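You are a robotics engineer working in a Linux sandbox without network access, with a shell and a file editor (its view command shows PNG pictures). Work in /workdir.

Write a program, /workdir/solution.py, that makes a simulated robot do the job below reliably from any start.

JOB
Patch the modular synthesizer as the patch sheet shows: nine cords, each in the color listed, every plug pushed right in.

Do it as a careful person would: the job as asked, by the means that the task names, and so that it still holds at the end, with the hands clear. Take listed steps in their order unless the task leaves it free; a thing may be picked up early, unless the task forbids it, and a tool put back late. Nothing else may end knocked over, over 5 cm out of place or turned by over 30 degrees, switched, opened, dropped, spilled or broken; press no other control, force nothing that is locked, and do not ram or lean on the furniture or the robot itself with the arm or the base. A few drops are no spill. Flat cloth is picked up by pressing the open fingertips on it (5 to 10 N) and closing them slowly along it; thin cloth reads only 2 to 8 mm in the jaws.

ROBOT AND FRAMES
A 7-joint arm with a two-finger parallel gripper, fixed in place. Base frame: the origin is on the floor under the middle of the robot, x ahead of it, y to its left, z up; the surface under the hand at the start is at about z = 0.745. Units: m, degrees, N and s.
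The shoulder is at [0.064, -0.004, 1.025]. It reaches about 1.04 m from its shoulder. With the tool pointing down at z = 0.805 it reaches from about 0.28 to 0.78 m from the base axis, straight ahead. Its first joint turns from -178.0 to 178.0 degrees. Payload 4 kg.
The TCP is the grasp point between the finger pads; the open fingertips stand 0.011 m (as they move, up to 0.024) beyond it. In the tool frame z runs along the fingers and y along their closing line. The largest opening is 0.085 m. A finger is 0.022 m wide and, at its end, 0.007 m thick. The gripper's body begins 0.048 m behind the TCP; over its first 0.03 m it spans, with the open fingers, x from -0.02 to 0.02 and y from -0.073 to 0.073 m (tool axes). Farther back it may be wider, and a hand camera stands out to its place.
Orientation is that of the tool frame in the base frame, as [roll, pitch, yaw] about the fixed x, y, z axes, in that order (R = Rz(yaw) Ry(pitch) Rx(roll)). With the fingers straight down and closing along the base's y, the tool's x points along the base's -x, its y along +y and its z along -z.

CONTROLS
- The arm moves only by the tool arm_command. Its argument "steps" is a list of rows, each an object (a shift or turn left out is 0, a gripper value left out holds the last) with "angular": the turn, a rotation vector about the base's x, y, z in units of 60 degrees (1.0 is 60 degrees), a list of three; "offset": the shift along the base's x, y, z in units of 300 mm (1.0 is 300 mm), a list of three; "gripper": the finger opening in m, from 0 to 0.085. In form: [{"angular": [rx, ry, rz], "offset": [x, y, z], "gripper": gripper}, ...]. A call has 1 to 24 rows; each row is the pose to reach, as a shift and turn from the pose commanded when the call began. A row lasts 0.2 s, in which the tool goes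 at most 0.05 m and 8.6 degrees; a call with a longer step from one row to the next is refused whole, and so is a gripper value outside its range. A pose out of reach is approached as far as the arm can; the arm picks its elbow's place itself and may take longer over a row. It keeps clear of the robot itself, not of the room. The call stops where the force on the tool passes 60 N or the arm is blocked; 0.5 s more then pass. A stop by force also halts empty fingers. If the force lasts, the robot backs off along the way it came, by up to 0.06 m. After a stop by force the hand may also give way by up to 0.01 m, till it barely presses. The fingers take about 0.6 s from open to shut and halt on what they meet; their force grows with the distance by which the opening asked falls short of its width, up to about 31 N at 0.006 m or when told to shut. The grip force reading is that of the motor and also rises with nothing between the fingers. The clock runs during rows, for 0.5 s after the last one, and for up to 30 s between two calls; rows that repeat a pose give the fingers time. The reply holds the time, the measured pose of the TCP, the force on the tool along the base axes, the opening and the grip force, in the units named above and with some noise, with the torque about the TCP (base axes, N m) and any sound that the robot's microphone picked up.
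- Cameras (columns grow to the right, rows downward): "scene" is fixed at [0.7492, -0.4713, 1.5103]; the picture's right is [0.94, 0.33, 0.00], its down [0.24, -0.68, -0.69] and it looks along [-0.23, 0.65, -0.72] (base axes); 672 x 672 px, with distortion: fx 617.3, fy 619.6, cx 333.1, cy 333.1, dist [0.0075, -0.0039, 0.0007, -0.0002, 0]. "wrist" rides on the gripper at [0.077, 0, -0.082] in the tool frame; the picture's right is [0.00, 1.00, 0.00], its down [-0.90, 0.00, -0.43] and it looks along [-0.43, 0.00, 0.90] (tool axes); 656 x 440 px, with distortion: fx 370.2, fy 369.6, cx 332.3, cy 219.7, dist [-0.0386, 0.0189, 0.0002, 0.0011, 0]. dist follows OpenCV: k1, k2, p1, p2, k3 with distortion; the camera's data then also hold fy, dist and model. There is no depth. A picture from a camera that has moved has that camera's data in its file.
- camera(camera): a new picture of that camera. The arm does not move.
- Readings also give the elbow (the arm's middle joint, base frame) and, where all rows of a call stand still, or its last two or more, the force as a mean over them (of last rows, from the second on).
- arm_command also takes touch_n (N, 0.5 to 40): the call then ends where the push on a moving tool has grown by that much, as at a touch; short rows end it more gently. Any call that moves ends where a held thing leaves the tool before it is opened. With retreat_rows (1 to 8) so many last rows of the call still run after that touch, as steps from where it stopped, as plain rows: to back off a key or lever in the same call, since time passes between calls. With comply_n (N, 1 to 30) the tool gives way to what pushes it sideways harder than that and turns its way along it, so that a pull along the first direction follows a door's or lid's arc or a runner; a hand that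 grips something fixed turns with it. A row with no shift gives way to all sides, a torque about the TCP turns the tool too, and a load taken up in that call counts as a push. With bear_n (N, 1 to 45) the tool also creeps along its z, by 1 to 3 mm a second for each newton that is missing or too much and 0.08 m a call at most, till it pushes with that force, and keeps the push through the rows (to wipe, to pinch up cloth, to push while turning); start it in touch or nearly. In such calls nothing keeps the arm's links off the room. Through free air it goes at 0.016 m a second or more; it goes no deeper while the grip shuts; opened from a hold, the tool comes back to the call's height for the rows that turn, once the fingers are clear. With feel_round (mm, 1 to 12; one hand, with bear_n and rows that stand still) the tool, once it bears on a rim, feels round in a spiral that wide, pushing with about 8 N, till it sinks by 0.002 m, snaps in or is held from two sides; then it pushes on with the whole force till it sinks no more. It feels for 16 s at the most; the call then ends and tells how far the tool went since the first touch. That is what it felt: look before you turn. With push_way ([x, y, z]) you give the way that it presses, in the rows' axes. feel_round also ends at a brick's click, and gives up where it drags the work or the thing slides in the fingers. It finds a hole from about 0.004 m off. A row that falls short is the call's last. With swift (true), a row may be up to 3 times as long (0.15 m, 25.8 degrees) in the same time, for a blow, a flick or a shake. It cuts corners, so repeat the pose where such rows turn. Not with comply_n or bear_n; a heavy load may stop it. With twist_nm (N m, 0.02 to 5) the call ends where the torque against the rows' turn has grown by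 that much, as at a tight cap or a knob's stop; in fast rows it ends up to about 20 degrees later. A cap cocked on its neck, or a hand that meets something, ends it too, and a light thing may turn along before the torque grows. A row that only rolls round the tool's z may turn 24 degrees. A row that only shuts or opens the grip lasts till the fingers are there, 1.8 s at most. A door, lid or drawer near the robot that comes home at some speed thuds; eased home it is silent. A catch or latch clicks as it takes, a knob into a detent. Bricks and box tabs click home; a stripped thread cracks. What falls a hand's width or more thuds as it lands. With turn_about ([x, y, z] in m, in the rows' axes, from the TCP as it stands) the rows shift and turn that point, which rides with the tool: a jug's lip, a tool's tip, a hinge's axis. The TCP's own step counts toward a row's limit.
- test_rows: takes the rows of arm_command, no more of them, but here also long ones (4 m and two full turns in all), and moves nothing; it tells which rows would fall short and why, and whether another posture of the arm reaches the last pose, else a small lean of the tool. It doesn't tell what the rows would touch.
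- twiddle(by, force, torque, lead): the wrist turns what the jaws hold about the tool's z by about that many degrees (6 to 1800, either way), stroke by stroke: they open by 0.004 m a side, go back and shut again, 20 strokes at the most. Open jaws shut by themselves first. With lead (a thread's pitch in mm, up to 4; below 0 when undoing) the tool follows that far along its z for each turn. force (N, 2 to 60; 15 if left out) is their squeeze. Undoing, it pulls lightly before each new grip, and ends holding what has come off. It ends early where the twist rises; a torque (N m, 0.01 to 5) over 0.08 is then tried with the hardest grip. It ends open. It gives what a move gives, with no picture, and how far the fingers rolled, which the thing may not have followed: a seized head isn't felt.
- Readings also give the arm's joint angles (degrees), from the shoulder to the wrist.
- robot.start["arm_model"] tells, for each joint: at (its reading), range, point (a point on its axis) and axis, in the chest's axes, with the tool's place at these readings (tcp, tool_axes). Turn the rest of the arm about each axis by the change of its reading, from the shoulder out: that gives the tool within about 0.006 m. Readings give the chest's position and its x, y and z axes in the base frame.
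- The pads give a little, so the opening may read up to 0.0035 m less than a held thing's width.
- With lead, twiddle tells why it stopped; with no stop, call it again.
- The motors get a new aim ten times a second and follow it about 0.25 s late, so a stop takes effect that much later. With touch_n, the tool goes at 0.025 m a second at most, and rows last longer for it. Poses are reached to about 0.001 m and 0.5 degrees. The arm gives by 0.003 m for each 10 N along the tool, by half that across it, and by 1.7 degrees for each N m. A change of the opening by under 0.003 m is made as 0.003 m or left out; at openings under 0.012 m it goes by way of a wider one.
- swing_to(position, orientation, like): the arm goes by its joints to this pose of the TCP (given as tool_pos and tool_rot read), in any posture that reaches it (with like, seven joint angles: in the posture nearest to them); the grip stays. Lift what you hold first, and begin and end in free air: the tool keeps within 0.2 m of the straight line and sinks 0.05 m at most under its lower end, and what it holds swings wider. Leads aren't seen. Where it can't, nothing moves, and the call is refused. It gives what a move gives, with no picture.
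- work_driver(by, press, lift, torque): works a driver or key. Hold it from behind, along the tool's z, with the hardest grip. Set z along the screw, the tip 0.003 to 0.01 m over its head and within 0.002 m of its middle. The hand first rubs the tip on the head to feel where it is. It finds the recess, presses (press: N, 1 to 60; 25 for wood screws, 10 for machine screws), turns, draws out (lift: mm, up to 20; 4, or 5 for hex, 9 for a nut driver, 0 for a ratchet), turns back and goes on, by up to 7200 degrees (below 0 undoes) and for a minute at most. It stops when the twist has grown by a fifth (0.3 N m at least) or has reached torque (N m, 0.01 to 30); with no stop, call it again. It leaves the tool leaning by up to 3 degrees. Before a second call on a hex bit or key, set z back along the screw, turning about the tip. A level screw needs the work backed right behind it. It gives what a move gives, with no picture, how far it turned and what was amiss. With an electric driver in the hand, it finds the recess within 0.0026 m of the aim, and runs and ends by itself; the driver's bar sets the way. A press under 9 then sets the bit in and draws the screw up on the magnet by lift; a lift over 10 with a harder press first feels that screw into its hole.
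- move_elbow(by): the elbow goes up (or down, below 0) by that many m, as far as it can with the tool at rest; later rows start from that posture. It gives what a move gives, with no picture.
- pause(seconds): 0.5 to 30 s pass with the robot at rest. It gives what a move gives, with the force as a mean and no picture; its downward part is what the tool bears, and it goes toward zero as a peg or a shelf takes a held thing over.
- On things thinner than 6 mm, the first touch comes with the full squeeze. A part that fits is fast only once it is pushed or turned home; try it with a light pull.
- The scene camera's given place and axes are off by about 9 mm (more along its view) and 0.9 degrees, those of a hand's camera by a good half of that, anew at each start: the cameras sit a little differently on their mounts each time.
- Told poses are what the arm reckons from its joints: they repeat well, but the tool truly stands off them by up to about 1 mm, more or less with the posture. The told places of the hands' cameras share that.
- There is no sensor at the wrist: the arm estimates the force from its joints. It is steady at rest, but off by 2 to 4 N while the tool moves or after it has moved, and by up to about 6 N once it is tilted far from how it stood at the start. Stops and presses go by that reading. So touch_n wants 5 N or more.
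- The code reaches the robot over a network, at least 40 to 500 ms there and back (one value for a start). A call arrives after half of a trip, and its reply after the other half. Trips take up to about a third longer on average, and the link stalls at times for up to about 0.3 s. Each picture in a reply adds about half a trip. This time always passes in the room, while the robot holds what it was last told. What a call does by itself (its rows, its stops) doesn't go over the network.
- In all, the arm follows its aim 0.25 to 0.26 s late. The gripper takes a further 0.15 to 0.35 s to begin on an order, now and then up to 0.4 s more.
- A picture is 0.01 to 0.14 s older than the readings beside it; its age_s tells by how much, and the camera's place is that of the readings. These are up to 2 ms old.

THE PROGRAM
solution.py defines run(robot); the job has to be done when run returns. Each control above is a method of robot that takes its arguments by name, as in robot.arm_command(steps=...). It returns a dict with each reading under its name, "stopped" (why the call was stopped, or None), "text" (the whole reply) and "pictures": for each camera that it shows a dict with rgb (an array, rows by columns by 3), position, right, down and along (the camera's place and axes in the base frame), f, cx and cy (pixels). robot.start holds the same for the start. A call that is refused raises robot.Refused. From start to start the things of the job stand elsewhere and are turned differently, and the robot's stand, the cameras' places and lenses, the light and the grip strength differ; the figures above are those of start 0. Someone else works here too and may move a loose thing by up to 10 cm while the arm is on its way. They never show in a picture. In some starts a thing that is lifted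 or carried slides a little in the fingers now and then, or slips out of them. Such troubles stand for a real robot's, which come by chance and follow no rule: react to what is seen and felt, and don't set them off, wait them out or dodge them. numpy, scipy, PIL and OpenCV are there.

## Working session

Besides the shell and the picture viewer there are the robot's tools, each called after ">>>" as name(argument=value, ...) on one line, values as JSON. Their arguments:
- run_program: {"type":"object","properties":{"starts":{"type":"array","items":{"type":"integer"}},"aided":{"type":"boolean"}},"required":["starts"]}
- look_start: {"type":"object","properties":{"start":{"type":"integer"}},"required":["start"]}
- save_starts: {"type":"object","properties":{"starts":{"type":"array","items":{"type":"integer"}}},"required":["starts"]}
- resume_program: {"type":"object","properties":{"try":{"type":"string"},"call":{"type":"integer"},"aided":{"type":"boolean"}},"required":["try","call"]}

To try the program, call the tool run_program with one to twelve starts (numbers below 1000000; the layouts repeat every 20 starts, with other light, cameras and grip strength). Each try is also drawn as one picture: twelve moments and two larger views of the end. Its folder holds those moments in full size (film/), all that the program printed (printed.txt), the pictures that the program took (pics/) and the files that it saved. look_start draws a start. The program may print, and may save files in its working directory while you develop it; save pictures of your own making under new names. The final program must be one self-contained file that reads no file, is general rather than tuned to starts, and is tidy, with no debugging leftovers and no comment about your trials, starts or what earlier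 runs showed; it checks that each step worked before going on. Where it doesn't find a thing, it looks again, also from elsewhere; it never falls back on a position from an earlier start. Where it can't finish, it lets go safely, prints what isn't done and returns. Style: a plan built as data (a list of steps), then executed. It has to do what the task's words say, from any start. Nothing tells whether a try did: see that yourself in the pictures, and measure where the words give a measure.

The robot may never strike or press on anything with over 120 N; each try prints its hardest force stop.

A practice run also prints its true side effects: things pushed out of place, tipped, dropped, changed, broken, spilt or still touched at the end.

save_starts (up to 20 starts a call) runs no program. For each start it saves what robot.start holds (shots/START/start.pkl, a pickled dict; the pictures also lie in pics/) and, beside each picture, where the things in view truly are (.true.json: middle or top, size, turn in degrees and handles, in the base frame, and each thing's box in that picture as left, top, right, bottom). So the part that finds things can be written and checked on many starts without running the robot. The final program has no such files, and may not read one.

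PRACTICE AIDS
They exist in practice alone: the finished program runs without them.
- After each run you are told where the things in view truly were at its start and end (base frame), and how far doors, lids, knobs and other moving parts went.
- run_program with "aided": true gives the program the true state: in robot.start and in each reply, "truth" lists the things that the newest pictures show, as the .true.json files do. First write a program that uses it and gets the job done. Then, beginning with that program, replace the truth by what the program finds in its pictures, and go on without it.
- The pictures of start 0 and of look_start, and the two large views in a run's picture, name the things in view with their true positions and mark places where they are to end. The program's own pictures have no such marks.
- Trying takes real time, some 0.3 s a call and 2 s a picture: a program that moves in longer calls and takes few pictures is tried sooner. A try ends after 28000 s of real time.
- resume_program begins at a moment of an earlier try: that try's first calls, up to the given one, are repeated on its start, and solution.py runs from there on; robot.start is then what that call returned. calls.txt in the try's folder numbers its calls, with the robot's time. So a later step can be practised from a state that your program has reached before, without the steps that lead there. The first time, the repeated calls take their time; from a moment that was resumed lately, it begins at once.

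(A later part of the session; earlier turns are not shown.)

```bash
cd /workdir; cat src/e_room.py src/f_pilot.py
```

```text
# ---------------------------------------------------------------- the room

class Room:
    """The synthesizer with its plugs, and all else that the hand has to keep clear of."""

    def __init__(self, panel):
        self.panel = panel
        self.plugged = {}

    @property
    def table(self):
        return self.panel[2, 3] - CASE_HEIGHT

    @property
    def right(self):
        return self.panel[:3, 0]

    @property
    def back(self):
        return self.panel[:3, 1]

    def jack(self, name):
        return apply(self.panel, JACKS[name])

    def spot(self, x, y, height=0.0):
        """The point at this height over the table."""
        return apply(self.panel, np.array([x, y, height - CASE_HEIGHT]))

    def local(self, points):
        return apply(inverse(self.panel), points)

    def obstacles(self, arches):
        """Rounded boxes in the panel frame: case, patch sheet, wall, knobs, plugs, and the space of their cords."""
        boxes = [(CASE_LOW, CASE_HIGH, 0), ([-0.27, 0.09, -1], [0.27, 1, 0.05], 0), ([-0.27, 0.125, -1], [0.27, 1, 0.27], 0),
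                 ([-2, -1, -1], [-0.66, 1, 2], 0)]
        boxes += [([x, KNOB_ROW, 0], [x, KNOB_ROW, 0.01], 0.009) for x in MODULE_X]
        boxes += [(JACKS[name], JACKS[name] + UP * 0.04, BARREL_RADIUS) for name in self.plugged]
        if arches:
            boxes += [(JACKS[name], JACKS[name] + UP * 0.075, 0.045) for name in self.plugged]
        return [np.array(column, np.float32) for column in zip(*boxes)]

    def clearance(self, points, arches=False):
        """Distance of points from the obstacles, up to 0.03 m."""
        local = self.local(points).astype(np.float32)
        flat = local.reshape(-1, 3)
        least = np.full(len(flat), 0.03, np.float32)
        for low, high, radius in zip(*self.obstacles(arches)):
            near = np.flatnonzero((flat[:, 1] > low[1] - radius - 0.03) & (flat[:, 2] < high[2] + radius + 0.03))
            outside = np.maximum(np.maximum(low - flat[near], flat[near] - high), 0)
            least[near] = np.minimum(least[near], norm(outside) - radius)
        return least.reshape(local.shape[:-1])

    def ground(self, point):
        """The height of what lies under a point: the panel or the table."""
        local = self.local(point)[:2]
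        return self.panel[2, 3] if np.all((local > CASE_LOW[:2]) & (local < CASE_HIGH[:2])) else self.table

    def hand_clearance(self, poses, arches=False, touching=False):
        """For each pose, how near the hand comes to anything; with `touching`, the fingertips may reach the ground."""
        poses = np.asarray(poses)
        points = HAND @ poses[:, :3, :3].transpose(0, 2, 1) + poses[:, None, :3, 3]
        points[:, HAND[:, 2] > 0.008, 2] += 0.009 * touching
        return np.minimum(self.clearance(points, arches), points[..., 2] - self.table).min(1)


@dataclass
class Cord:
    """A loose cord on the table, as seen from one of its plugs."""
    plug: Plug
    other: Plug = None
    path: np.ndarray = None
    covered: int = 0


class TableMap:
    """What lies on the table, in cells of a millimetre."""

    def __init__(self, room, views, low=(-0.64, -0.38), high=(0.64, 0.2), without=None):
        self.room, self.frame, self.low = room, room.panel, np.array(low)
        xs, ys = (np.arange(a, b, 0.001) for a, b in zip(low, high))
        grid = np.stack([*np.meshgrid(xs, ys), np.full((len(ys), len(xs)), 0.003 - CASE_HEIGHT)], -1)
        free = (np.abs(grid[..., 0]) > CASE_HIGH[0] + 0.06 * (grid[..., 1] > CASE_HIGH[1])) | (grid[..., 1] < CASE_LOW[1])
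        points, nearest = apply(self.frame, grid), np.full(free.shape, 9.0)
        self.depth = {colour: np.full(free.shape, -0.6, np.float32) for colour in COLOURS}
        for view in views:
            distance = norm(points - view.place)
            rows, columns = np.nonzero(free & (distance < np.minimum(nearest, 0.6)))
            pixels = view.project(points[rows, columns])
            shown = view.shows(pixels, 4) & (sample(cv2.dilate(view.hand, disc(4)), pixels) < 0.5)
            if without is not None:
                spine = view.project(without.at(np.linspace(-0.05, 0, 26)))
                shown &= norm(pixels[:, None] - spine).min(1) * view.pixel_size(without.middle) > 0.006
            cells = rows[shown], columns[shown]
            nearest[cells] = distance[cells]
            for colour in COLOURS:
                self.depth[colour][cells] = sample(view.field(colour), pixels[shown]) * view.pixel_size(points[cells]) * 1000
        self.seen = nearest < 9
        self.taken = (np.max(list(self.depth.values()), 0) > 0).astype(np.uint8)
        self.taken = cv2.morphologyEx(self.taken, cv2.MORPH_OPEN, np.ones((2, 2), np.uint8))

    def cells(self, points):
        return (apply(inverse(self.frame), points)[..., :2] - self.low) * 1000

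    def points(self, cells):
        flat = cells / 1000 + self.low
        return apply(self.frame, np.concatenate([flat, np.full(flat.shape[:-1] + (1,), CORD_RADIUS - CASE_HEIGHT)], -1))

    def draw(self, image, points, value, width):
        cv2.polylines(image, [np.round(self.cells(points) * 4).astype(np.int32)], False, value, width, shift=2)

    def heights(self, plugs):
        """How high the loose things stand in each cell."""
        heights = 0.005 * self.taken.astype(np.float32)
        for plug in plugs:
            self.draw(heights, plug.at(np.array([0, PIN - 0.001])), 0.007, 3)
            self.draw(heights, plug.at(np.array([-0.028, -0.003])), 0.0095, 8)
        return heights

    def in_the_way(self, heights, plug, grasps):
        """For each grasp of the plug, how many points of the fingers would meet other loose things."""
        heights = heights.copy()
        self.draw(heights, plug.at(np.array([-0.036, PIN - 0.003])), 0, 12)
        points = FINGERTIPS @ grasps[:, :3, :3].transpose(0, 2, 1) + grasps[:, None, :3, 3]
        tops = sample(heights, self.cells(points))
        return np.sum((tops > 0.002) & (points[..., 2] < self.room.table + tops), 1)

    def follow(self, plug, others):
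        """Trace a plug's cord to one of the other plugs; the path that keeps best to its colour and bends least wins."""
        own = self.depth[plug.colour]
        crossing = np.max([self.depth[colour] for colour in COLOURS if colour != plug.colour], 0)
        toll = np.minimum(np.clip(1.3 - own, 0, 4), np.where(crossing > -1.5, 1.0, 4)).astype(np.float32)
        ends = [(other, *self.cells(other.at(np.array([-BARREL - RELIEF, 0])))) for other in others]
        ahead, start = self.cells(plug.at(np.array([-0.05, -BARREL - RELIEF])))
        paths, bends, costs = start[None, None], np.zeros(1), np.zeros(1)
        headings = np.array([np.arctan2(*(ahead - start)[::-1])])
        turns = np.radians([-34, -24, -16, -9, -4, 0, 4, 9, 16, 24, 34])
        best = (np.inf, None, None)
        for count in range(1, 61):
            parent, bend = np.repeat(np.arange(len(costs)), len(turns)), np.tile(turns, len(costs))
            heading = headings[parent] + bend
            step = 5 * np.column_stack([np.cos(heading), np.sin(heading)])
            place = paths[parent, -1] + step
            cost = costs[parent] + sample(toll, place) + sample(toll, place - step / 2) + 3 * bend ** 2 + 5 * (bend - bends[parent]) ** 2
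            order = np.argsort(cost)
            keys = np.round(np.column_stack([place / 2, heading / 0.25]))[order] @ [1e6, 1e3, 1]
            keep = order[np.sort(np.unique(keys, return_index=True)[1])[:160]]
            paths = np.concatenate([paths[parent[keep]], place[keep, None]], 1)
            headings, bends, costs = heading[keep], bend[keep], cost[keep]
            for other, end, front in ends if count * 0.005 > CORD_LENGTH - 0.03 else ():
                total = costs + 2 * norm(paths[:, -1] - end) + 20 * (1 - unit(step[keep]) @ unit(front - end))
                if total.min() < min(best[0], costs.min() + 25, 85):
                    best = (total.min(), other, paths[total.argmin()])
        self.cost = best[0]  #DBG
        _, other, path = best
        if other is None:
            path = paths[0][:max(2, np.argmax(np.append(np.cumsum(sample(toll, paths[0]) > 1.5) > 2, True)) - 2)]
        fine = np.concatenate([path[:-1] + k * np.diff(path, axis=0) for k in (0, 0.25, 0.5, 0.75)])
        return Cord(plug, other, self.points(path), int(np.sum((sample(crossing, fine) > -0.3) & (sample(own, fine) < 0))))

    def cords(self, plugs):
        return [self.follow(plug, [other for other in plugs if other.colour == plug.colour and other is not plug]) for plug in plugs]


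def plugs_on_table(room, views, colours=COLOURS):
    """All plugs that lie flat on the table in these views."""
    found = [plug for view in views for colour in colours for plug in lying_plugs(view, colour, room.table)]
    return distinct([plug for plug in found if room.clearance(plug.middle[None])[0] > 0.002])


# ---------------------------------------------------------------- getting about

class Pilot:
    """Takes the hand through the room, clear of everything and within the arm's reach."""

    def __init__(self, arm, room):
        self.arm, self.room, self.kinematics = arm, room, arm.kinematics

    def raised(self, tool, height):
        return shifted(tool, UP * max(0.0, self.room.table + height - apply(tool, PINCH)[2]))

    def outward(self, point):
        return level(point - self.kinematics.shoulder)

    def routes(self, start, goal):
        """Ways to a pose that pass over all that is in between, the lowest first."""
        heights = [(0, 0), (0.12, 0), (0, 0.12), (0.12, 0.12), (0.2, 0), (0, 0.2), (0.2, 0.12), (0.2, 0.2), (0.27, 0.2), (0.27, 0.27)]
        for long_way in (False, True):
            found = 0
            for first, last in heights:
                a, b = self.raised(start, first), self.raised(goal, last)
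                across = [a, *turning(a, b, long_way)]
                if found < 2 and self.room.hand_clearance([a, *path_through(across, 0.03, 15)], arches=True).min() > 0.008:
                    found += 1
                    yield path_through([start, *across, goal])

    def rows_to(self, goal, untwisted=True):
        """Rows to a pose that the joints allow, or None; if `untwisted`, the arm has to arrive in a plain posture."""
        for rows in self.routes(self.arm.aim, goal):
            (joints,), (margin,), (elbow,) = self.kinematics.track(self.arm.joints, [rows])
            plain = np.all(np.abs(joints[[2, 4]]) < np.radians([55, 105])) and self.kinematics.margin(joints) > 5
            if margin > min(2.5, self.kinematics.margin(self.arm.joints) - 1) and elbow > self.room.table + 0.25 and (plain or not untwisted):
                return np.concatenate([rows, rows[-1:]])
        return None

    def swing_over(self, goal):
        """Swing by the joints to a high place from which the goal can be reached; tells whether that worked."""
        place, stages = apply(goal, PINCH), []
        (posture,), _ = self.kinematics.postures([goal])
        for inward, tilt, height in itertools.product((0, 0.1, 0.2, -0.1), (0, 20, -20), (0.27, 0.22)):
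            x, y, _ = self.room.local(place - inward * self.outward(place))
            turn = about(np.cross(self.outward(place), UP), tilt) @ goal[:3, :3]
            stages.append(pose(self.room.spot(x, min(y, -0.13), height), turn, PINCH))
        postures, margins, _ = self.kinematics.track(posture, [path_through([goal, self.raised(goal, 0.12), stage]) for stage in stages])
        usable = [k for k in range(len(stages)) if margins[k] > 3]
        return any(self.arm.swing(stages[k], postures[k]) for k in usable[:5:2])

    def swing_home(self):
        """Swing to a high posture with a nearly straight wrist, from which any other is easy to reach."""
        toward = self.room.panel[:3, 3]
        for wrist, elbow in ((15, 130), (0, 120), (35, 120)):
            joints = np.append(np.arctan2(toward[1], toward[0]), np.radians([-15, 0, elbow, 0, wrist, 0]))
            place, turn, _, _ = self.kinematics.forward(joints[None])
            if self.arm.swing(pose(place[0], turn[0]), joints):
                return

    def travel(self, goal, grip=None):
        """Take the empty hand to a pose; a twisted arm is straightened out on the way."""
        for attempt in range(4):
            rows = self.rows_to(goal, untwisted=attempt == 0)
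            if rows is not None and self.arm.follow(rows, grip):
                return
            if attempt < 3:
                self.arm.move(self.raised(self.arm.aim, 0.24), grip=grip)
                if self.arm.pose[2, 3] > self.room.table + 0.17 and not self.swing_over(goal):
                    self.swing_home()
        raise Trouble("the arm finds no way to its goal")

    def look_from(self, viewpoints):
        """A view from one of the first of these poses that are free and within reach, or None."""
        _, margins = self.kinematics.postures(viewpoints)
        free = (tool for tool, margin in zip(viewpoints, margins)
                if margin > 10 and self.room.hand_clearance([tool], arches=True)[0] > 0.012)
        free = list(itertools.islice(free, 4))
        if not free:
            return None
        self.travel(next((tool for tool in free if self.rows_to(tool) is not None), free[0]), OPENING)
        return self.arm.look()

    def look_at(self, target, distance, heading=None, lean=0, aside=0.0):
        """A view of a place from about this distance; the camera leans along the heading and stands `aside` to its right."""
        outward = self.outward(target)
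        heading = self.room.back if heading is None else heading
        viewpoints = []
        for more, farther, turn in itertools.product((0, 12, -12, 24, -24, 36, 48), (1, 1.2, 1.45), (0, -25, 25, -50, 50)):
            sight = about(np.cross(outward, UP), more) @ leaning(about(UP, turn) @ heading, lean)
            tool = viewpoint(target, distance * farther, sight, about(UP, turn) @ heading)
            viewpoints.append((abs(more) / 12 + 6 * farther + abs(turn) / 25, shifted(tool, np.cross(heading, UP) * aside * farther)))
        return self.look_from([tool for _, tool in sorted(viewpoints, key=lambda item: item[0])])

    def best_path(self, choices, tether=None):
        """Of (cost, legs) choices for the loaded hand, the legs that suit the arm best; a leg is a list of poses."""
        paths = [path_through([self.arm.aim] + [tool for leg in legs for tool in leg]) for _, legs in choices]
        _, margins, elbows = self.kinematics.track(self.arm.joints, paths)
        costs = np.array([cost for cost, _ in choices]) + np.maximum(14 - margins, 0) / 3
        log("  paths", len(paths), "ok", int((margins > 1.5).sum()), "best margin", margins.max())  #DBG
        for k in np.argsort(costs):
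            if margins[k] < 1.5 or elbows[k] < self.room.table + 0.2 or (tether is not None and not tether(paths[k])):
                continue
            if self.room.hand_clearance(paths[k], touching=True).min() > 0.0015:
                log("  path", k, costs[k], margins[k])  #DBG
                return choices[k][1]
        return None


# ---------------------------------------------------------------- grasps

@dataclass
class Grasp:
    """A way to take a plug. The hand comes from `out`, and its fingers make the angle `slant` with the plug."""
    out: np.ndarray
    slant: float
    camera: int     # 1 with the camera on the cord's side, -1 on the pin's
    slide: float    # along the plug, from the usual place
    cost: float = 0.0

    @property
    def fits_jack(self):
        """Whether the hand stays clear of the panel when the plug goes in."""
        return self.camera > 0 and self.slant < 80 and self.slide <= 0

    def depth(self, plug, ground):
        """How far past the plug's axis the fingertips can reach."""
        corners = apply(self.tool(plug, 0.0), block((-0.011, 0.011), (-0.015, 0.015), (FINGER_END,)))
        return min(0.0065, (corners[:, 2].min() - ground - 0.0002) / max(self.out[2], 0.05))

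    def tool(self, plug, depth):
        out = unit(self.out - (self.out @ plug.axis) * plug.axis)
        sine, cosine = np.sin(np.radians(self.slant)), np.cos(np.radians(self.slant))
        turn = axes(plug.axis * cosine - out * sine, self.camera * (-plug.axis * sine - out * cosine))
        lead = np.sign(round(cosine, 3))
        along = -0.003 - 0.022 * sine if self.camera > 0 and self.slant < 80 else -BARREL / 2 - 0.004 * lead
        return pose(plug.at(along + self.slide) - out * depth, turn, np.array([self.camera * lead * FINGER_HALF_WIDTH, 0, FINGER_END]))

    def pose_for(self, plug, room):
        return self.tool(plug, self.depth(plug, room.ground(plug.middle)))


def possible_grasps(plug, room):
    """Grasps that reach well round the plug, with the ones that lead straight to a jack cheapest."""
    top = axes(plug.axis, UP - 0.3 * room.back * (abs(plug.axis[2]) > 0.8))[:, 0]
    ways = [(68, 1, 0, 0), (76, 1, 0, 0.4), (60, 1, 0, 0.5)]
    ways += [(slant, camera, slide, 8 + abs(slant - 90) / 20 + abs(slide) * 100) for slide in (0, 0.006, -0.006)
             for slant, camera in ((90, 1), (90, -1), (70, -1), (55, -1), (110, 1), (110, -1), (120, 1), (135, 1))]
    grasps = [Grasp(about(plug.axis, roll) @ top, slant, camera, slide, cost + abs(roll) / 50)
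              for roll in (0, 20, -20, 45, -45, 70, -70, 95, -95, 125, -125) for slant, camera, slide, cost in ways if roll == 0 or slide == 0]
    return [grasp for grasp in grasps if grasp.out[2] > -0.2 and grasp.depth(plug, room.ground(plug.middle)) > 0.003]


def holding(held, axis, toward):
    """The tool's rotation that points a held plug along `axis`, with the fingers reaching for it along `toward`."""
    return axes(axis, toward) @ axes(held.axis, UP).T


def placing(held, tip, axis, toward):
    return pose(tip, holding(held, axis, toward), held.at(PIN))


def spread(views, plug):
    """The widest angle, round a plug's axis, between views that show it."""
    sights = [np.cross(view.place - plug.middle, plug.axis) for view in views if shows_plug(view, plug)]
    return max((angle_between(a, b) for a in sights for b in sights), default=0.0)


def settle(views, plug, room):
    """Fit a plug to views from different sides, and let it rest on the ground where it seems to."""
    others = plugs_in_space(views, plug.colour, lambda points: norm(points - plug.middle) < 0.02)
    free = min([fit_plug(views, plug), *others], key=lambda fit: fit.misfit + 0.002 * norm(fit.middle - plug.middle))
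    ground = room.ground(free.middle)
    supports = [(0.0125, ground + 0.00175), *lying_on(ground)]
    gaps = [free.at(along)[2] - height for along, height in supports]
    log("  free fit", [v.n for v in views if shows_plug(v, free)], "gaps", (np.array(gaps) * 1e3).round(1), "tilt %.1f misfit %.2f spread %.0f" % (np.degrees(np.arcsin(free.axis[2])), free.misfit * 1e3, spread(views, free)))  #DBG
    if min(gaps) > 0.003:
        return free
    flat = abs(free.axis[2]) < np.sin(np.radians(3.5))
    return fit_plug(views, free, supports[1:] if flat else [supports[np.argmin(gaps)]])
```

```bash
cd /workdir; cat src/g_skills.py dev/e9.py dev/rep.sh dev/ed.py
```

```text
# ---------------------------------------------------------------- the work

STATIONS = [(-0.36, 0.0), (-0.34, -0.18), (-0.11, -0.17), (0.11, -0.17), (0.34, -0.18), (0.36, 0.0)]
HEADINGS = (0, 8, -8, 16, -16, 24, -24)
CARRY_HEIGHT = 0.335
GOOD_FIT = 0.00045
# Where a pin feels for its jack, in mm ahead of and beside the place that the pictures give.
SEARCH = [(0, 0), (1.8, 0), (-1.8, 0), (3.6, 0), (-3.6, 0), (0.9, 1.6), (0.9, -1.6), (5.4, 0), (-5.4, 0), (-0.9, 1.6), (-0.9, -1.6),
          (7.2, 0), (-7.2, 0)]


@dataclass
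class Landing:
    """Where the free end of a cord is laid while its other end goes into a jack."""
    side: int
    spot: np.ndarray
    cost: float


class Patcher:
    """The skills that the plan is made of."""

    def __init__(self, robot):
        self.arm = Arm(robot)
        self.first_views = View(robot.start["pictures"]["scene"]), self.arm.view_of(robot.start["pictures"]["wrist"])
        self.room = self.pilot = self.map = None
        self.held = None        # the plug in the hand, in the tool frame
        self.loose = []         # plugs on the table at the last survey
        self.cords = []
        self.landing = None
        self.unloaded = 0.0     # the upward force reading before a push
        self.failed = []        # places where a grasp did not work

    # ---- looking

    def find_synthesizer(self):
        """Find the panel, and how the hand camera truly sits."""
        arm, (scene, start_view) = self.arm, self.first_views
        panel, share = find_panel(scene)
        if panel is None:
            panel, share = find_panel(arm.scene())
        if panel is None:
            raise Trouble("the synthesizer is not in the scene picture")
        panel[2, 3] = TABLE_Z + CASE_HEIGHT
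        room = self.room = Room(panel)
        self.pilot = Pilot(arm, room)
        views = []
        for x, y in ((-0.06, -0.05), (0.06, -0.08), (-0.15, -0.08)):
            views.append(self.pilot.look_at(room.spot(x, y), 0.38))
            panel, share = find_panel(views[-1]) if views[-1] else (None, 0)
            log("panel", share)  #DBG
            if share > 0.7:
                break
        else:
            raise Trouble("the hand camera does not find the panel")
        room.panel = panel
        for x, y, distance, turn, lean in ((-0.13, 0.0, 0.2, -20, 10), (0.08, 0.0, 0.22, 25, 0), (0.16, -0.06, 0.32, 0, 0)):
            views.append(self.pilot.look_at(room.spot(x, y, CASE_HEIGHT), distance, about(UP, turn) @ room.back, lean))
        views = [start_view] + [view for view in views if view]
        panel, correction, fingers = calibrate(views, panel, arm.told_mount)
        panel, share = fit_panel(views[1:], panel, (0.0015,))
        log("calibrated", panel_numbers(panel), correction, fingers, share)  #DBG
        if share < 0.7 or fingers < 0.35:
            raise Trouble("the pictures of the panel and the fingers do not agree")
        room.panel, arm.correction = panel, correction

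    def survey(self, everywhere=False):
        """Map the loose cords; places where none lay before are left out, unless `everywhere` is set."""
        room = self.room
        known = np.concatenate([cord.path for cord in self.cords]) if self.cords and not everywhere else None
        spots = [room.spot(x, y) for x, y in STATIONS]
        if known is not None:
            nearest = set(norm(known[:, None] - np.array(spots)).argmin(1))
            spots = [spot for k, spot in enumerate(spots) if k in nearest or k in (2, 3)]
        if (self.arm.pose[:3, 3] - room.panel[:3, 3]) @ room.right > 0:
            spots.reverse()
        views = [view for view in (self.pilot.look_at(spot, 0.34) for spot in spots) if view]
        self.map, self.loose = TableMap(room, views), plugs_on_table(room, views)
        self.cords = self.map.cords(self.loose)
        log("survey", [v.n for v in views], [(c.plug.colour[0], *np.round(room.local(c.plug.middle)[:2] * 1e3).astype(int).tolist(), c.other is not None, c.covered) for c in self.cords])  #DBG

    def refit_panel(self, view):
        panel, share = fit_panel([view], self.room.panel, (0.003, 0.0015))
        log("  panel moved", (panel[:3, 3] - self.room.panel[:3, 3]) * 1e3, share)  #DBG
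        return panel, share

    # ---- taking a plug

    def best_grasp(self, plug, table_map, others):
        room = self.room
        grasps = possible_grasps(plug, room)
        if not grasps:
            return None
        tools = np.array([grasp.pose_for(plug, room) for grasp in grasps])
        _, margins = self.arm.kinematics.postures(tools)
        hindered = table_map.in_the_way(table_map.heights(others), plug, tools) if table_map else np.zeros(len(tools))
        for grasp, margin, count in zip(grasps, margins, hindered):
            grasp.cost += max(12 - margin, 0) / 3 + 1.5 * min(count, 8) + 0.1 * count if margin > 4 else np.inf
        best = None
        for grasp, tool in sorted(zip(grasps, tools), key=lambda pair: pair[0].cost):
            if grasp.cost >= (best.cost if best else np.inf):
                break
            clearance = room.hand_clearance([tool, shifted(tool, grasp.out * 0.035)], touching=True).min()
            grasp.cost += max(0.008 - clearance, 0) * 500
            if clearance > 0.0025 and (best is None or grasp.cost < best.cost):
                best = grasp
        return best

    def examine(self, plug, grasp):
        """Look at a plug closely, from both sides; gives its pose and the views."""
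        tool = grasp.pose_for(plug, self.room)
        heading, views = level(tool[:3, 0] + tool[:3, 2]), []
        for aside, lean in ((0.065, -20), (-0.065, -20), (0.1, 0), (-0.1, 0)):
            views += [view for view in [self.pilot.look_at(plug.middle, 0.19, heading, lean, aside)] if view]
            if len(views) > 1:
                fitted = settle(views, plug, self.room)
                if fitted.misfit < GOOD_FIT and spread(views, fitted) > 18:
                    return fitted, views
        self.failed.append(plug.middle)
        raise Trouble("the plug is not to be made out where it was")

    def take(self, plug, grasp):
        """Look at a plug closely, choose the grasp anew and grip it; gives the grasp."""
        arm, room = self.arm, self.room
        plug, views = self.examine(plug, grasp)
        x, y, _ = room.local(plug.middle)
        around = TableMap(room, views, (x - 0.08, y - 0.08), (x + 0.08, y + 0.08), plug)
        grasp = self.best_grasp(plug, around, [other for other in plugs_on_table(room, views) if norm(other.middle - plug.middle) > 0.008])
        if grasp is None:
            self.failed.append(plug.middle)
            raise Trouble("the plug cannot be gripped")
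        self.pilot.travel(shifted(grasp.pose_for(plug, room), grasp.out * 0.035), OPENING)
        near = arm.look()
        plug = settle(views + [near], plug, room)
        log("  take", (room.local(plug.front) * 1e3).round(), (plug.axis @ room.panel[:3, :3]).round(2), "misfit %.2f near %.2f" % (plug.misfit * 1e3, plug_misfit([near], plug.colour, plug.front, plug.axis)[0] * 1e3), grasp.slant, grasp.camera, grasp.out.round(2), grasp.cost)  #DBG
        if shows_plug(near, plug) and plug_misfit([near], plug.colour, plug.front, plug.axis)[0] > 2 * GOOD_FIT:
            raise Trouble("the plug is no longer where it was")
        self.failed.append(plug.middle)
        tool = grasp.pose_for(plug, room)
        arm.move(tool, step=0.012, rest=1)
        if (arm.pose[:3, 3] - tool[:3, 3]) @ grasp.out < 0.0025:
            arm.grip(0.0)
        if not 0.0075 < arm.gap < 0.0108:
            arm.look(True)  #DBG
            arm.grip(OPENING)
            arm.shift(grasp.out * 0.035)
            raise Trouble("the fingers did not get the plug")
        self.failed.pop()
        held = plug.moved(inverse(arm.look().tool))
        log("  held", held.front, held.axis, arm.gap, arm.reply["gripper_force"])  #DBG
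        self.held = Plug(plug.colour, held.front * [1, 0, 1], unit(held.axis * [1, 0, 1]))
        self.carry([shifted(arm.aim, unit(grasp.out + UP) * 0.04)], 0.015)
        return grasp

    def carry(self, poses, step=0.025, rest=0):
        done = self.arm.move(*poses, step=step, rest=rest)
        if not done:
            self.arm.move(self.arm.aim, rest=2)
        if self.arm.gap < 0.007:
            raise Trouble("the plug slipped from the fingers")
        if not done:
            raise Trouble("the arm could not carry the plug all the way")

    def put_down(self, places, tether=None):
        """Lay the held plug flat on the table, at the first that will do of these places for its tip, each with its direction."""
        arm, choices = self.arm, []
        for cost, (tip, axis) in enumerate(places):
            tool = placing(self.held, tip * [1, 1, 0] + UP * (self.room.table + BARREL_RADIUS + 0.0005), axis, -UP)
            tool = shifted(tool, UP * max(0, self.room.table + 0.0007 - apply(tool, FINGERTIPS)[:, 2].min()))
            for height, long_way in itertools.product((0.04, 0.08, 0.13), (False, True)):
                start, end = self.pilot.raised(arm.aim, height), self.pilot.raised(tool, height)
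                choices.append((cost + 10 * height + 2 * long_way, [[start, *turning(start, end, long_way), shifted(tool, UP * 0.015)], [tool]]))
        legs = self.pilot.best_path(choices, tether)
        if legs is None:
            raise Trouble("there is no place to put the plug down")
        self.carry(legs[0], 0.02)
        self.carry(legs[1], 0.008)
        arm.grip(OPENING)
        self.held = None
        arm.shift(UP * 0.05, step=0.02)

    # ---- plugging in

    def headings(self, jack):
        """Directions from which the hand can put the held plug into a jack, each with its cost."""
        room = self.room
        headings = [about(UP, angle) @ room.back for angle in HEADINGS]
        homes = [placing(self.held, room.jack(jack) - UP * PIN, -UP, heading) for heading in headings]
        clearances = room.hand_clearance(homes, touching=True)
        return [(abs(angle) / 12 + max(0.008 - clearance, 0) * 400, heading)
                for angle, heading, clearance in zip(HEADINGS, headings, clearances) if clearance > 0.002]

    def insert(self, jack):
        """Put the held plug, which stands upright over the jack, in; then let go of it."""
        arm, room = self.arm, self.room
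        heading, place = level(arm.aim[:3, 2]), room.jack(jack)
        for height in (0.016, 0.007):
            self.carry([placing(self.held, place + UP * height, -UP, heading)], 0.008, rest=1)
            panel, share = self.refit_panel(arm.look())
            if share < 0.5:
                raise Trouble("the panel is not where it was")
            place = apply(panel, JACKS[jack])
        surface = None
        for ahead, aside in SEARCH:
            target = place + (heading * ahead + np.cross(heading, UP) * aside) / 1000 - UP * (surface or 0)
            depth = self.feel_for_hole(target, heading, 0.0024 if surface is None else 0.0018)
            if depth > 0.007:
                break
            surface = depth if surface is None else surface + min(depth, 0)
            self.carry([placing(self.held, target + UP * (0.004 - min(depth, 0)), -UP, heading)], 0.004)
            arm.look(True)  #DBG
        else:
            raise Trouble("the pin does not find the jack")
        load = self.press(self.held, 20, 0.0125 - depth)
        log("RESULT", jack, "snap" if arm.snapped else "NO SNAP", (ahead, aside), "load %.1f" % load, "surface", surface)  #DBG
        if not arm.snapped and load < 13:
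            self.carry([placing(self.held, place + UP * 0.03, -UP, heading)], 0.008)
            raise Trouble("the plug gave way in the fingers")
        room.plugged[jack], self.held = self.held.colour, None
        self.release()
        if not arm.snapped:
            self.press_home(jack, place, heading)
        arm.move(shifted(arm.aim, -0.035 * arm.aim[:3, 2]), shifted(arm.aim, -0.07 * arm.aim[:3, 2] + 0.03 * UP), step=0.018)
        log("SEAT", jack, self.stands_out(jack, [arm.look()])); arm.scene()  #DBG

    def step_down(self, plug, target, upright, gain):
        """Lower a held plug by 2 mm, keeping it upright over the target although the arm gives and drifts under the load."""
        arm = self.arm
        tip, aimed = apply(arm.pose, plug.at(PIN)), apply(arm.aim, plug.at(PIN))
        drift = arm.kinematics.drift(arm.joints) * 0.8 * (tip[2] - aimed[2] > 0.0015)
        turn = rotation(0.7 * rotation_vector(upright @ arm.pose[:3, :3].T)) @ arm.aim[:3, :3]
        arm.move(pose(aimed + gain * (target - tip) * [1, 1, 0] - (UP + drift) * 0.002, turn, plug.at(PIN)))
        tip, aimed = apply(arm.pose, plug.at(PIN)), apply(arm.aim, plug.at(PIN))
        frame = axes(UP, np.cross(level(upright[:, 2]), UP)); log("   push", ((tip - target) @ frame * 1e3).round(1), ((tip - aimed) @ frame * 1e3).round(1), (arm.force @ frame).round(1), arm.gap)  #DBG
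        return target[2] - tip[2], tip[2] - aimed[2]

    def wiggle(self):
        """Circle a little under the load, which frees a pin that binds in its jack."""
        angles = np.linspace(0, 2 * np.pi, 9)
        circle = [shifted(self.arm.aim, 0.0025 * np.array([np.cos(angle), np.sin(angle), 0])) for angle in angles]
        self.arm.follow(circle + [self.arm.aim])

    def feel_for_hole(self, target, heading, rim):
        """Lower the held plug until it stops or is well in, and give its depth; only past `rim` is it pushed with some force."""
        arm, upright = self.arm, holding(self.held, -UP, heading)
        arm.snapped, self.unloaded = False, arm.force[2]
        for _ in range(25):
            depth, give = self.step_down(self.held, target, upright, 0.45)
            if arm.gap < 0.007:
                raise Trouble("the plug slipped from the fingers")
            if depth > 0.007 or give > (0.0028 if depth < rim else 0.0105):
                break
            if give > 0.007:
                self.wiggle()
        return depth

    def press(self, plug, limit, travel):
        """Push a gripped plug down until it snaps in, the load passes `limit` or the hand has gone `travel`; gives the highest load."""
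        arm, gap, highest = self.arm, self.arm.gap, 0.0
        target, upright = apply(arm.pose, plug.at(PIN)), holding(plug, -UP, level(arm.pose[:3, 2]))
        for _ in range(40):
            depth, _ = self.step_down(plug, target, upright, 0.45)
            highest = max(highest, arm.force[2] - self.unloaded)
            if arm.snapped or depth > travel or abs(arm.gap - gap) > 0.002:
                break
            if highest > 12:
                self.wiggle()
            if arm.snapped or highest > limit:
                break
        return highest

    def release(self):
        """Take the load off a plug in its jack, and open the fingers."""
        self.arm.move(self.arm.pose, step=0.005)
        self.arm.grip(OPENING)
        self.arm.look()

    def press_home(self, jack, place, heading):
        """Push a plug that stands in its jack right in: the fingers close on its strain relief and bear on the barrel's rim."""
        arm = self.arm
        plug = Plug(self.room.plugged[jack], place + UP * 0.005, -UP)
        turn = axes(leaning(heading, 74), UP)
        tool = pose(plug.at(-BARREL - 0.003) + heading * 0.007, turn, np.array([-FINGER_HALF_WIDTH, 0, FINGER_END]))
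        arm.move(shifted(arm.aim, UP * 0.004), tool, step=0.008, turn=4, rest=1)
        arm.look()
        arm.move(tool, rest=1)
        arm.grip(0.0)
        self.unloaded = arm.force[2]
        log("  relief", arm.gap); arm.look(True)  #DBG
        load = 0  #DBG
        if 0.003 < arm.gap < 0.0108:
            load = self.press(plug.moved(inverse(arm.pose)), 42, 0.014)
        log("RESULT2", jack, "snap" if arm.snapped else "NO SNAP", "load %.1f" % load, arm.gap); arm.look(True)  #DBG
        self.release()

    def stands_out(self, jack, views):
        """How far the plug in a jack stands out, and how well the views fit that."""
        panel, share = fit_panel(views, self.room.panel, (0.003, 0.0015))
        heights = np.arange(-0.003, 0.0121, 0.0005)
        fronts = apply(panel if share > 0.5 else self.room.panel, JACKS[jack]) + np.outer(heights, UP)
        misfits, _ = plug_misfit(views, self.room.plugged[jack], fronts, np.tile(-UP, (len(heights), 1)))
        return heights[misfits.argmin()], misfits.min()

    # ---- the first end of a cord

    def landings(self, jack, cord):
        """Places beside a jack for the cord's free end, the clearest first."""
        room, table_map = self.room, self.map
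        taken = table_map.taken.copy()
        table_map.draw(taken, cord.path, 0, 12)
        for plug in (cord.plug, cord.other or cord.plug):
            table_map.draw(taken, plug.at(np.array([-0.034, 0])), 0, 14)
        room_left = cv2.distanceTransform(1 - taken, cv2.DIST_L2, 3) / 1000
        x, y, _ = JACKS[jack]
        landings = []
        for side, front, reach in itertools.product((-1, 1), (-0.135, -0.155, -0.175), (0.21, 0.19)):
            spot = room.spot(x + side * np.sqrt(reach ** 2 - (front - y) ** 2), front)
            bed = spot - np.outer(np.linspace(0, 0.08, 9), side * room.right)
            crowding = np.mean(np.maximum(1 - sample(room_left, table_map.cells(bed)) / 0.03, 0))
            far = max(norm((spot - self.arm.kinematics.shoulder)[:2]) - 0.55, 0)
            landings.append(Landing(side, spot, 10 * crowding + 25 * far + 20 * (-0.135 - front) + 15 * (0.21 - reach)))
        return sorted(landings, key=lambda landing: landing.cost)

    def cord_cost(self, cord):
        """How much may go wrong in lifting this cord off the table."""
        crossings = sum(norm(cord.path[:, None] - other.path).min() < 0.004 for other in self.cords
                        if other.plug.colour == cord.plug.colour and other.plug is not cord.plug and other.plug is not cord.other)
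        tried = sum(norm(place - cord.plug.middle) < 0.015 for place in self.failed)
        return 6 * min(cord.covered, 2) + 2 * crossings + 5 * (cord.other is None) + 7 * tried

    def choose_cord(self, colour, jack):
        choices = []
        for cord in self.cords:
            grasp = self.best_grasp(cord.plug, self.map, self.loose) if cord.plug.colour == colour else None
            if grasp:
                x, y, _ = self.room.local(cord.path.mean(0))
                cost = grasp.cost + self.cord_cost(cord) + self.landings(jack, cord)[0].cost + 8 * min(abs(x), 0.4) + 4 * max(y + 0.2, 0)
                choices.append((cost, cord, grasp))
        log("  choices", [round(float(c[0]), 1) for c in choices])  #DBG
        return min(choices, key=lambda choice: choice[0], default=(0, None, None))[1:]

    def first_end(self, colour, jack):
        """Take a cord of this colour off the table and plug it into the jack."""
        self.survey()
        cord, grasp = self.choose_cord(colour, jack)
        if cord is None:
            self.survey(everywhere=True)
            cord, grasp = self.choose_cord(colour, jack)
        if cord is None:
            raise Trouble(f"no {colour} cord can be taken")
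        if not self.take(cord.plug, grasp).fits_jack:
            self.bring_nearer()
            raise Trouble("the cord had to be laid nearer first")
        for landing in self.landings(jack, cord)[:6]:
            legs = self.pilot.best_path(self.ways_with_cord(jack, landing))
            if legs:
                break
        else:
            self.bring_nearer()
            raise Trouble("the cord had to be laid nearer first")
        log("  landing", landing.side, self.room.local(landing.spot), landing.cost)  #DBG
        self.landing = landing
        self.loose = [plug for plug in self.loose if plug is not cord.plug and plug is not cord.other]
        self.carry(legs[0], 0.022, rest=6)
        self.arm.look(); self.arm.scene()  #DBG
        self.carry(legs[1], 0.014)
        self.arm.scene()  #DBG
        self.carry(legs[2], 0.018)
        self.arm.scene()  #DBG
        self.insert(jack)

    def ways_with_cord(self, jack, landing):
        """Ways to lift the whole cord, lay its free end at the landing and bring the held plug over the jack."""
        room, held, start = self.room, self.held, self.arm.aim
        hook, along = held.at(-0.06), landing.side * room.right
        here, spot = apply(start, hook), landing.spot
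        choices = []
        headings = self.headings(jack)
        for dip, pull, long_way in itertools.product((65, 45), (0, 0.08, 0.16), (False, True)):
            turn = holding(held, -along, leaning(room.back, 90 - dip))
            x, y, _ = room.local(here - pull * self.pilot.outward(here))
            top = pose(room.spot(x, max(y, -0.2), CARRY_HEIGHT), turn, hook)
            lift = [*turning(start, top, long_way), pose(room.spot(x, np.clip(y, -0.2, -0.14), CARRY_HEIGHT), turn, hook),
                    pose(spot + UP * CARRY_HEIGHT, turn, hook)]
            lay = [pose(spot + UP * height - along * back, turn, hook) for height, back in ((0.29, 0), (0.235, 0.055), (0.19, 0.09))]
            for cost, heading in headings:
                arrive = [placing(held, room.jack(jack) + UP * height - heading * short, -UP, heading) for height, short in ((0.06, 0.025), (0.03, 0))]
                home = [placing(held, room.jack(jack) - UP * PIN, -UP, heading)]
                choices.append((cost + (65 - dip) / 40 + 12 * pull + 0.5 * long_way, [lift, lay, arrive, home]))
        return choices

    def bring_nearer(self):
        """Draw the held plug and its cord to where the arm works more easily."""
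        room = self.room
        plug = self.held.moved(self.arm.aim)
        x, y, _ = room.local(plug.at(PIN))
        inward = -np.sign(x) if abs(x) > 0.1 else np.sign(plug.axis @ room.right)
        self.put_down([(room.spot(x + inward * pull, front), inward * room.right) for pull in (0.2, 0.15, 0.1) for front in (-0.16, -0.2)])

    # ---- the second end

    def find_free_end(self, jack):
        """The plug at the other end of the cord that is in this jack, and the views that show it."""
        room, colour = self.room, self.room.plugged[jack]
        root = room.jack(jack) + UP * (BARREL + RELIEF)
        near = self.landing.spot + (root - self.landing.spot) * [0.25, 0.25, 0]
        standing = np.array([room.jack(name) + UP * BARREL / 2 for name in room.plugged])

        def wanted(points):
            return ((norm(points - root) < CORD_LENGTH + 0.01) & (points[:, 2] > room.table) & (points[:, 2] < room.table + 0.13)
                    & (norm(points[:, None] - standing).min(1) > 0.012))

        for target, distance in ((near, 0.27), (root * [1, 1, 0] + UP * room.table - room.back * 0.06, 0.36)):
            views = [self.pilot.look_at(target, distance, lean=lean, aside=aside * distance) for lean, aside in ((0, -0.3), (22, 0), (0, 0.3))]
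            views = [view for view in views if view]
            plugs = [fit_plug(views, plug) for view in views for plug in lying_plugs(view, colour, room.table)]
            plugs = distinct([plug for plug in plugs + plugs_in_space(views, colour, wanted)
                              if plug.misfit < 0.0006 and wanted(plug.at(np.array([-BARREL, 0]))).all() and spread(views, plug) > 8])
            log("  free end?", [v.n for v in views], *[f"{np.round(room.local(p.front) * 1e3)}{np.round(p.axis @ room.panel[:3, :3], 1)}{p.misfit * 1e3:.2f}" for p in plugs])  #DBG
            plugs = [plug for plug in plugs if not any(old.colour == colour and norm(old.middle - plug.middle) < 0.012
                                                       and old.axis @ plug.axis > 0.85 for old in self.loose)]
            if plugs:
                return min(plugs, key=lambda plug: norm(plug.middle - near) + 100 * plug.misfit), views
        raise Trouble("the cord's free end is not to be seen")

    def second_end(self, first, jack):
        """Plug the free end of the cord that is in the jack `first` into the other jack."""
        room = self.room
        root = room.jack(first) + UP * (BARREL + RELIEF)

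        def tether(path):
            return norm(path[:, :3, :3] @ self.held.at(-BARREL - RELIEF) + path[:, :3, 3] - root).max() < CORD_LENGTH - 0.035

        plug, views = self.find_free_end(first)
        grasp = self.best_grasp(plug, None, [])
        if grasp is None:
            raise Trouble("the cord's free end cannot be gripped")
        grasp = self.take(plug, grasp)
        legs = self.pilot.best_path(self.ways_with_free_end(jack), tether) if grasp.fits_jack else None
        if legs is None:
            along = self.landing.side * room.right
            self.put_down([(self.landing.spot - along * short - room.back * out, along) for short in (0.01, 0.04) for out in (0, 0.02)], tether)
            raise Trouble("the free end had to be laid out anew")
        self.carry(legs[0], 0.02)
        self.arm.look(); self.arm.scene()  #DBG
        self.carry(legs[1], 0.014)
        self.arm.scene()  #DBG
        self.insert(jack)

    def ways_with_free_end(self, jack):
        """Ways to bring the held plug over the jack so that the slack of its cord falls to the back."""
        room, held, start = self.room, self.held, self.arm.aim
        place, choices = room.jack(jack), []
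        for (cost, heading), tilt, height, long_way in itertools.product(self.headings(jack), (50, 30), (0.15, 0.11), (False, True)):
            def tilted(tip, degrees):
                return placing(held, tip, leaning(-heading, degrees), heading)

            lifted, over = self.pilot.raised(start, 0.15), tilted(place + UP * height, tilt)
            lower = [tilted(place + UP * 0.065 + heading * 0.015, tilt * 0.8), tilted(place + UP * 0.03, 0)]
            choices.append((cost + (50 - tilt) / 20 + 15 * (0.15 - height) + 3 * long_way,
                            [[lifted, *turning(lifted, over, long_way)], lower, [tilted(place - UP * PIN, 0)]]))
        return choices

    # ---- in between

    def let_go(self):
        """Empty the hand: lay what it holds on the table if possible."""
        arm, room = self.arm, self.room
        if self.held is not None and arm.gap > 0.002:
            try:
                self.carry([self.pilot.raised(arm.aim, 0.12)])
                x, y, _ = room.local(apply(arm.aim, PINCH))
                side = 1 if x < 0 else -1
                self.put_down([(room.spot(x + side * far, -0.14), side * room.right) for far in (0.08, 0.0)])
            except Trouble:
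                pass
        self.held = None
        arm.grip(OPENING)
        arm.move(self.pilot.raised(arm.aim, 0.12))


import traceback
ORDER = [(0, 0), (6, 0), (4, 0), (2, 0), (7, 1), (1, 0), (5, 0), (3, 0), (8, 0)]
def run(robot):
    p = Patcher(robot); p.find_synthesizer(); done = 0
    for k, flip in ORDER[:NCORDS]:
        colour, *jacks = PATCH_SHEET[k]; a, b = jacks[::-1] if flip else jacks
        for skill, args in ((p.first_end, (colour, a)), (p.second_end, (a, b))):
            for attempt in range(4):
                log("STEP", skill.__name__, args, attempt)
                try:
                    skill(*args); done += 1; break
                except Trouble as t:
                    log("TROUBLE", t); p.arm.scene(); p.let_go()
            else:
                print("gave up after", done); return
    p.pilot.look_at(p.room.spot(0, -0.05), 0.42); print("done", done)
NCORDS = 3
#!/bin/bash
# rep.sh run [pattern]
for d in /workdir/runs/$(printf %03d $1)_start*; do echo "== ${d##*_}"; grep -E "${2:-^(TROUBLE|RESULT|SEAT)}" $d/log.txt | tr -s ' ' | cut -c1-${W:-150}; tail -n 3 $d/printed.txt | grep -v "^done" | cut -c1-200; done
import glob
def where(a):
    fs=[f for f in sorted(glob.glob('/workdir/src/*.py')) if a in open(f).read()]
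    assert len(fs)==1,(a,fs); s=open(fs[0]).read(); assert s.count(a)==1,(a,s.count(a)); return fs[0],s
def sub(a,b):
    f,s=where(a); open(f,'w').write(s.replace(a,b))
def cut(a,z,b):
    """replace from marker a up to (not including) marker z; z=None: to the end of the file"""
    f,s=where(a); i=s.index(a); j=len(s) if z is None else s.index(z,i+1); open(f,'w').write(s[:i]+b+s[j:])
```

>>> run_program(starts=[0,3,14,7])

```text
start 0: the program ran to its end; ended at 557 s after 381 calls; force stops 0; side effects: none; picture: runs/014_start0/film.png
truly, at the start (base frame, m): yellow synth cord middle [0.27, 0.367, 0.747]; yellow synth plug middle [0.295, 0.274, 0.75], turned 25.0 degrees; yellow synth plug middle [0.326, 0.29, 0.75], turned 112.0 degrees; yellow synth cord middle [0.453, 0.229, 0.748]; yellow synth plug middle [0.529, 0.167, 0.75], turned 75.0 degrees; yellow synth plug middle [0.538, 0.202, 0.75], turned -106.0 degrees; yellow synth cord middle [0.819, -0.081, 0.748]; yellow synth plug middle [0.734, -0.036, 0.75], turned 52.0 degrees; yellow synth plug middle [0.756, -0.008, 0.75], turned -132.0 degrees; blue synth cord middle [0.372, 0.238, 0.748]; blue synth plug middle [0.427, 0.162, 0.75], turned -133.0 degrees; blue synth plug middle [0.451, 0.188, 0.75], turned 45.0 degrees; blue synth cord middle [0.771, -0.142, 0.747]; blue synth plug middle [0.692, -0.088, 0.75], turned 132.0 degrees; blue synth plug middle [0.718, -0.063, 0.75], turned 120.0 degrees; blue synth cord middle [0.361, 0.526, 0.748]
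truly, at the end (base frame, m): yellow synth cord middle [0.27, 0.367, 0.748]; yellow synth plug middle [0.295, 0.274, 0.75], turned 24.0 degrees; yellow synth plug middle [0.327, 0.29, 0.75], turned -156.0 degrees; yellow synth cord middle [0.589, 0.376, 0.889]; yellow synth plug middle [0.543, 0.391, 0.805], turned -134.0 degrees; yellow synth plug middle [0.57, 0.361, 0.805], turned -166.0 degrees; yellow synth cord middle [0.819, -0.081, 0.748]; yellow synth plug middle [0.734, -0.036, 0.75], turned 52.0 degrees; yellow synth plug middle [0.756, -0.008, 0.75], turned -132.0 degrees; blue synth cord middle [0.69, 0.252, 0.869]; blue synth plug middle [0.73, 0.178, 0.806], turned -136.0 degrees; blue synth plug middle [0.624, 0.3, 0.806], turned -139.0 degrees; blue synth cord middle [0.771, -0.142, 0.747]; blue synth plug middle [0.692, -0.088, 0.75], turned 132.0 degrees; blue synth plug middle [0.718, -0.063, 0.75], turned 120.0 degrees; blue synth cord middle [0.361, 0.526, 0.748]
done 6

start 3: the program ran to its end; ended at 514 s after 393 calls; force stops 0; side effects: none; picture: runs/014_start3/film.png
truly, at the start (base frame, m): yellow synth cord middle [0.391, -0.208, 0.747]; yellow synth plug middle [0.297, -0.226, 0.75], turned 79.0 degrees; yellow synth plug middle [0.31, -0.26, 0.75], turned 36.0 degrees; yellow synth cord middle [0.312, -0.37, 0.748]; yellow synth plug middle [0.223, -0.405, 0.75], turned -56.0 degrees; yellow synth plug middle [0.242, -0.436, 0.75], turned -57.0 degrees; yellow synth cord middle [-0.032, -0.715, 0.747]; yellow synth plug middle [0.001, -0.625, 0.75], turned -2.0 degrees; yellow synth plug middle [0.032, -0.644, 0.75], turned 72.0 degrees; blue synth cord middle [0.257, -0.28, 0.747]; blue synth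 plug middle [0.184, -0.321, 0.75], turned 142.0 degrees; blue synth plug middle [0.213, -0.343, 0.75], turned -38.0 degrees; blue synth cord middle [-0.111, -0.64, 0.748]; blue synth plug middle [-0.068, -0.554, 0.75], turned 134.0 degrees; blue synth plug middle [-0.039, -0.576, 0.75], turned -37.0 degrees; blue synth cord middle [0.558, -0.32, 0.748]
truly, at the end (base frame, m): yellow synth cord middle [0.43, -0.462, 0.829]; yellow synth plug middle [0.379, -0.458, 0.806], turned 5.0 degrees; yellow synth plug middle [0.408, -0.429, 0.805], turned -24.0 degrees; yellow synth cord middle [0.327, -0.508, 0.803]; yellow synth plug middle [0.416, -0.435, 0.801], turned 16.0 degrees; yellow synth plug middle [0.25, -0.427, 0.761], turned 93.0 degrees; yellow synth cord middle [-0.032, -0.715, 0.748]; yellow synth plug middle [0.001, -0.625, 0.75], turned -30.0 degrees; yellow synth plug middle [0.032, -0.644, 0.75], turned 149.0 degrees; blue synth plug middle [0.184, -0.321, 0.75], turned 142.0 degrees; blue synth cord middle [-0.111, -0.64, 0.748]; blue synth plug middle [-0.068, -0.554, 0.75], turned 134.0 degrees; blue synth plug middle [-0.039, -0.576, 0.75], turned -37.0 degrees; blue synth cord middle [0.558, -0.32, 0.748]; blue synth plug middle [0.501, -0.398, 0.75], turned 154.0 degrees; blue synth plug middle [0.533, -0.413, 0.75], turned -25.0 degrees
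gave up after 3

start 14: the program ran to its end; ended at 367 s after 281 calls; force stops 0; side effects: none; picture: runs/014_start14/film.png
truly, at the start (base frame, m): yellow synth cord middle [0.102, 0.541, 0.749]; yellow synth plug middle [0.133, 0.452, 0.75], turned -13.0 degrees; yellow synth plug middle [0.166, 0.468, 0.75], turned -36.0 degrees; yellow synth cord middle [0.268, 0.42, 0.749]; yellow synth plug middle [0.321, 0.341, 0.75], turned -136.0 degrees; yellow synth plug middle [0.347, 0.365, 0.75], turned -93.0 degrees; yellow synth cord middle [0.687, 0.039, 0.748]; yellow synth plug middle [0.622, 0.111, 0.75], turned 32.0 degrees; yellow synth plug middle [0.653, 0.129, 0.75], turned -154.0 degrees; blue synth cord middle [0.34, 0.368, 0.748]; blue synth plug middle [0.387, 0.283, 0.75], turned -141.0 degrees; blue synth plug middle [0.415, 0.306, 0.75], turned 40.0 degrees; blue synth cord middle [0.65, -0.043, 0.748]; blue synth plug middle [0.565, 0.002, 0.75], turned 53.0 degrees; blue synth plug middle [0.588, 0.03, 0.75], turned 51.0 degrees; blue synth cord middle [0.212, 0.649, 0.748]
truly, at the end (base frame, m): yellow synth cord middle [0.102, 0.541, 0.749]; yellow synth plug middle [0.133, 0.452, 0.75], turned -13.0 degrees; yellow synth plug middle [0.166, 0.468, 0.75], turned -36.0 degrees; yellow synth cord middle [0.268, 0.42, 0.749]; yellow synth cord middle [0.397, 0.551, 0.851]; yellow synth plug middle [0.403, 0.488, 0.805], turned 160.0 degrees; yellow synth plug middle [0.374, 0.516, 0.806], turned 42.0 degrees; blue synth cord middle [0.34, 0.368, 0.748]; blue synth plug middle [0.387, 0.283, 0.75], turned -141.0 degrees; blue synth plug middle [0.415, 0.306, 0.75], turned 40.0 degrees; blue synth cord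 middle [0.65, -0.043, 0.748]; blue synth plug middle [0.565, 0.002, 0.75], turned 53.0 degrees; blue synth plug middle [0.588, 0.03, 0.75], turned 51.0 degrees; blue synth cord middle [0.212, 0.649, 0.748]; blue synth plug middle [0.264, 0.568, 0.75], turned -137.0 degrees; blue synth plug middle [0.29, 0.592, 0.75], turned 43.0 degrees
gave up after 3

start 7: the program ran to its end; ended at 538 s after 447 calls; force stops 0; side effects: none; picture: runs/014_start7/film.png
truly, at the start (base frame, m): yellow synth cord middle [0.163, 0.472, 0.748]; yellow synth plug middle [0.224, 0.398, 0.75], turned 52.0 degrees; yellow synth plug middle [0.247, 0.426, 0.75], turned 51.0 degrees; yellow synth cord middle [0.362, 0.455, 0.748]; yellow synth plug middle [0.404, 0.369, 0.75], turned 39.0 degrees; yellow synth plug middle [0.433, 0.39, 0.75], turned 37.0 degrees; yellow synth cord middle [0.711, 0.008, 0.749]; yellow synth plug middle [0.654, 0.085, 0.75], turned 24.0 degrees; yellow synth plug middle [0.685, 0.1, 0.75], turned 25.0 degrees; blue synth cord middle [0.267, 0.337, 0.748]; blue synth plug middle [0.337, 0.272, 0.75], turned -123.0 degrees; blue synth plug middle [0.357, 0.302, 0.75], turned 58.0 degrees; blue synth cord middle [0.725, -0.038, 0.748]; blue synth plug middle [0.629, -0.035, 0.75], turned 76.0 degrees; blue synth plug middle [0.638, 0.002, 0.751], turned -63.0 degrees; blue synth cord middle [0.313, 0.703, 0.748]
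truly, at the end (base frame, m): yellow synth cord middle [0.163, 0.472, 0.748]; yellow synth plug middle [0.224, 0.398, 0.75], turned 52.0 degrees; yellow synth plug middle [0.247, 0.426, 0.75], turned 51.0 degrees; yellow synth cord middle [0.497, 0.518, 0.889]; yellow synth plug middle [0.457, 0.514, 0.805], turned -137.0 degrees; yellow synth plug middle [0.486, 0.484, 0.806], turned -141.0 degrees; yellow synth cord middle [0.711, 0.008, 0.749]; yellow synth plug middle [0.655, 0.085, 0.75], turned 24.0 degrees; yellow synth plug middle [0.685, 0.1, 0.75], turned 25.0 degrees; blue synth cord middle [0.584, 0.366, 0.854]; blue synth plug middle [0.542, 0.426, 0.805], turned -138.0 degrees; blue synth plug middle [0.654, 0.31, 0.805], turned -81.0 degrees; blue synth cord middle [0.725, -0.038, 0.748]; blue synth plug middle [0.629, -0.035, 0.75], turned 76.0 degrees; blue synth plug middle [0.638, 0.002, 0.75], turned -47.0 degrees; blue synth cord middle [0.313, 0.703, 0.748]
done 6
```

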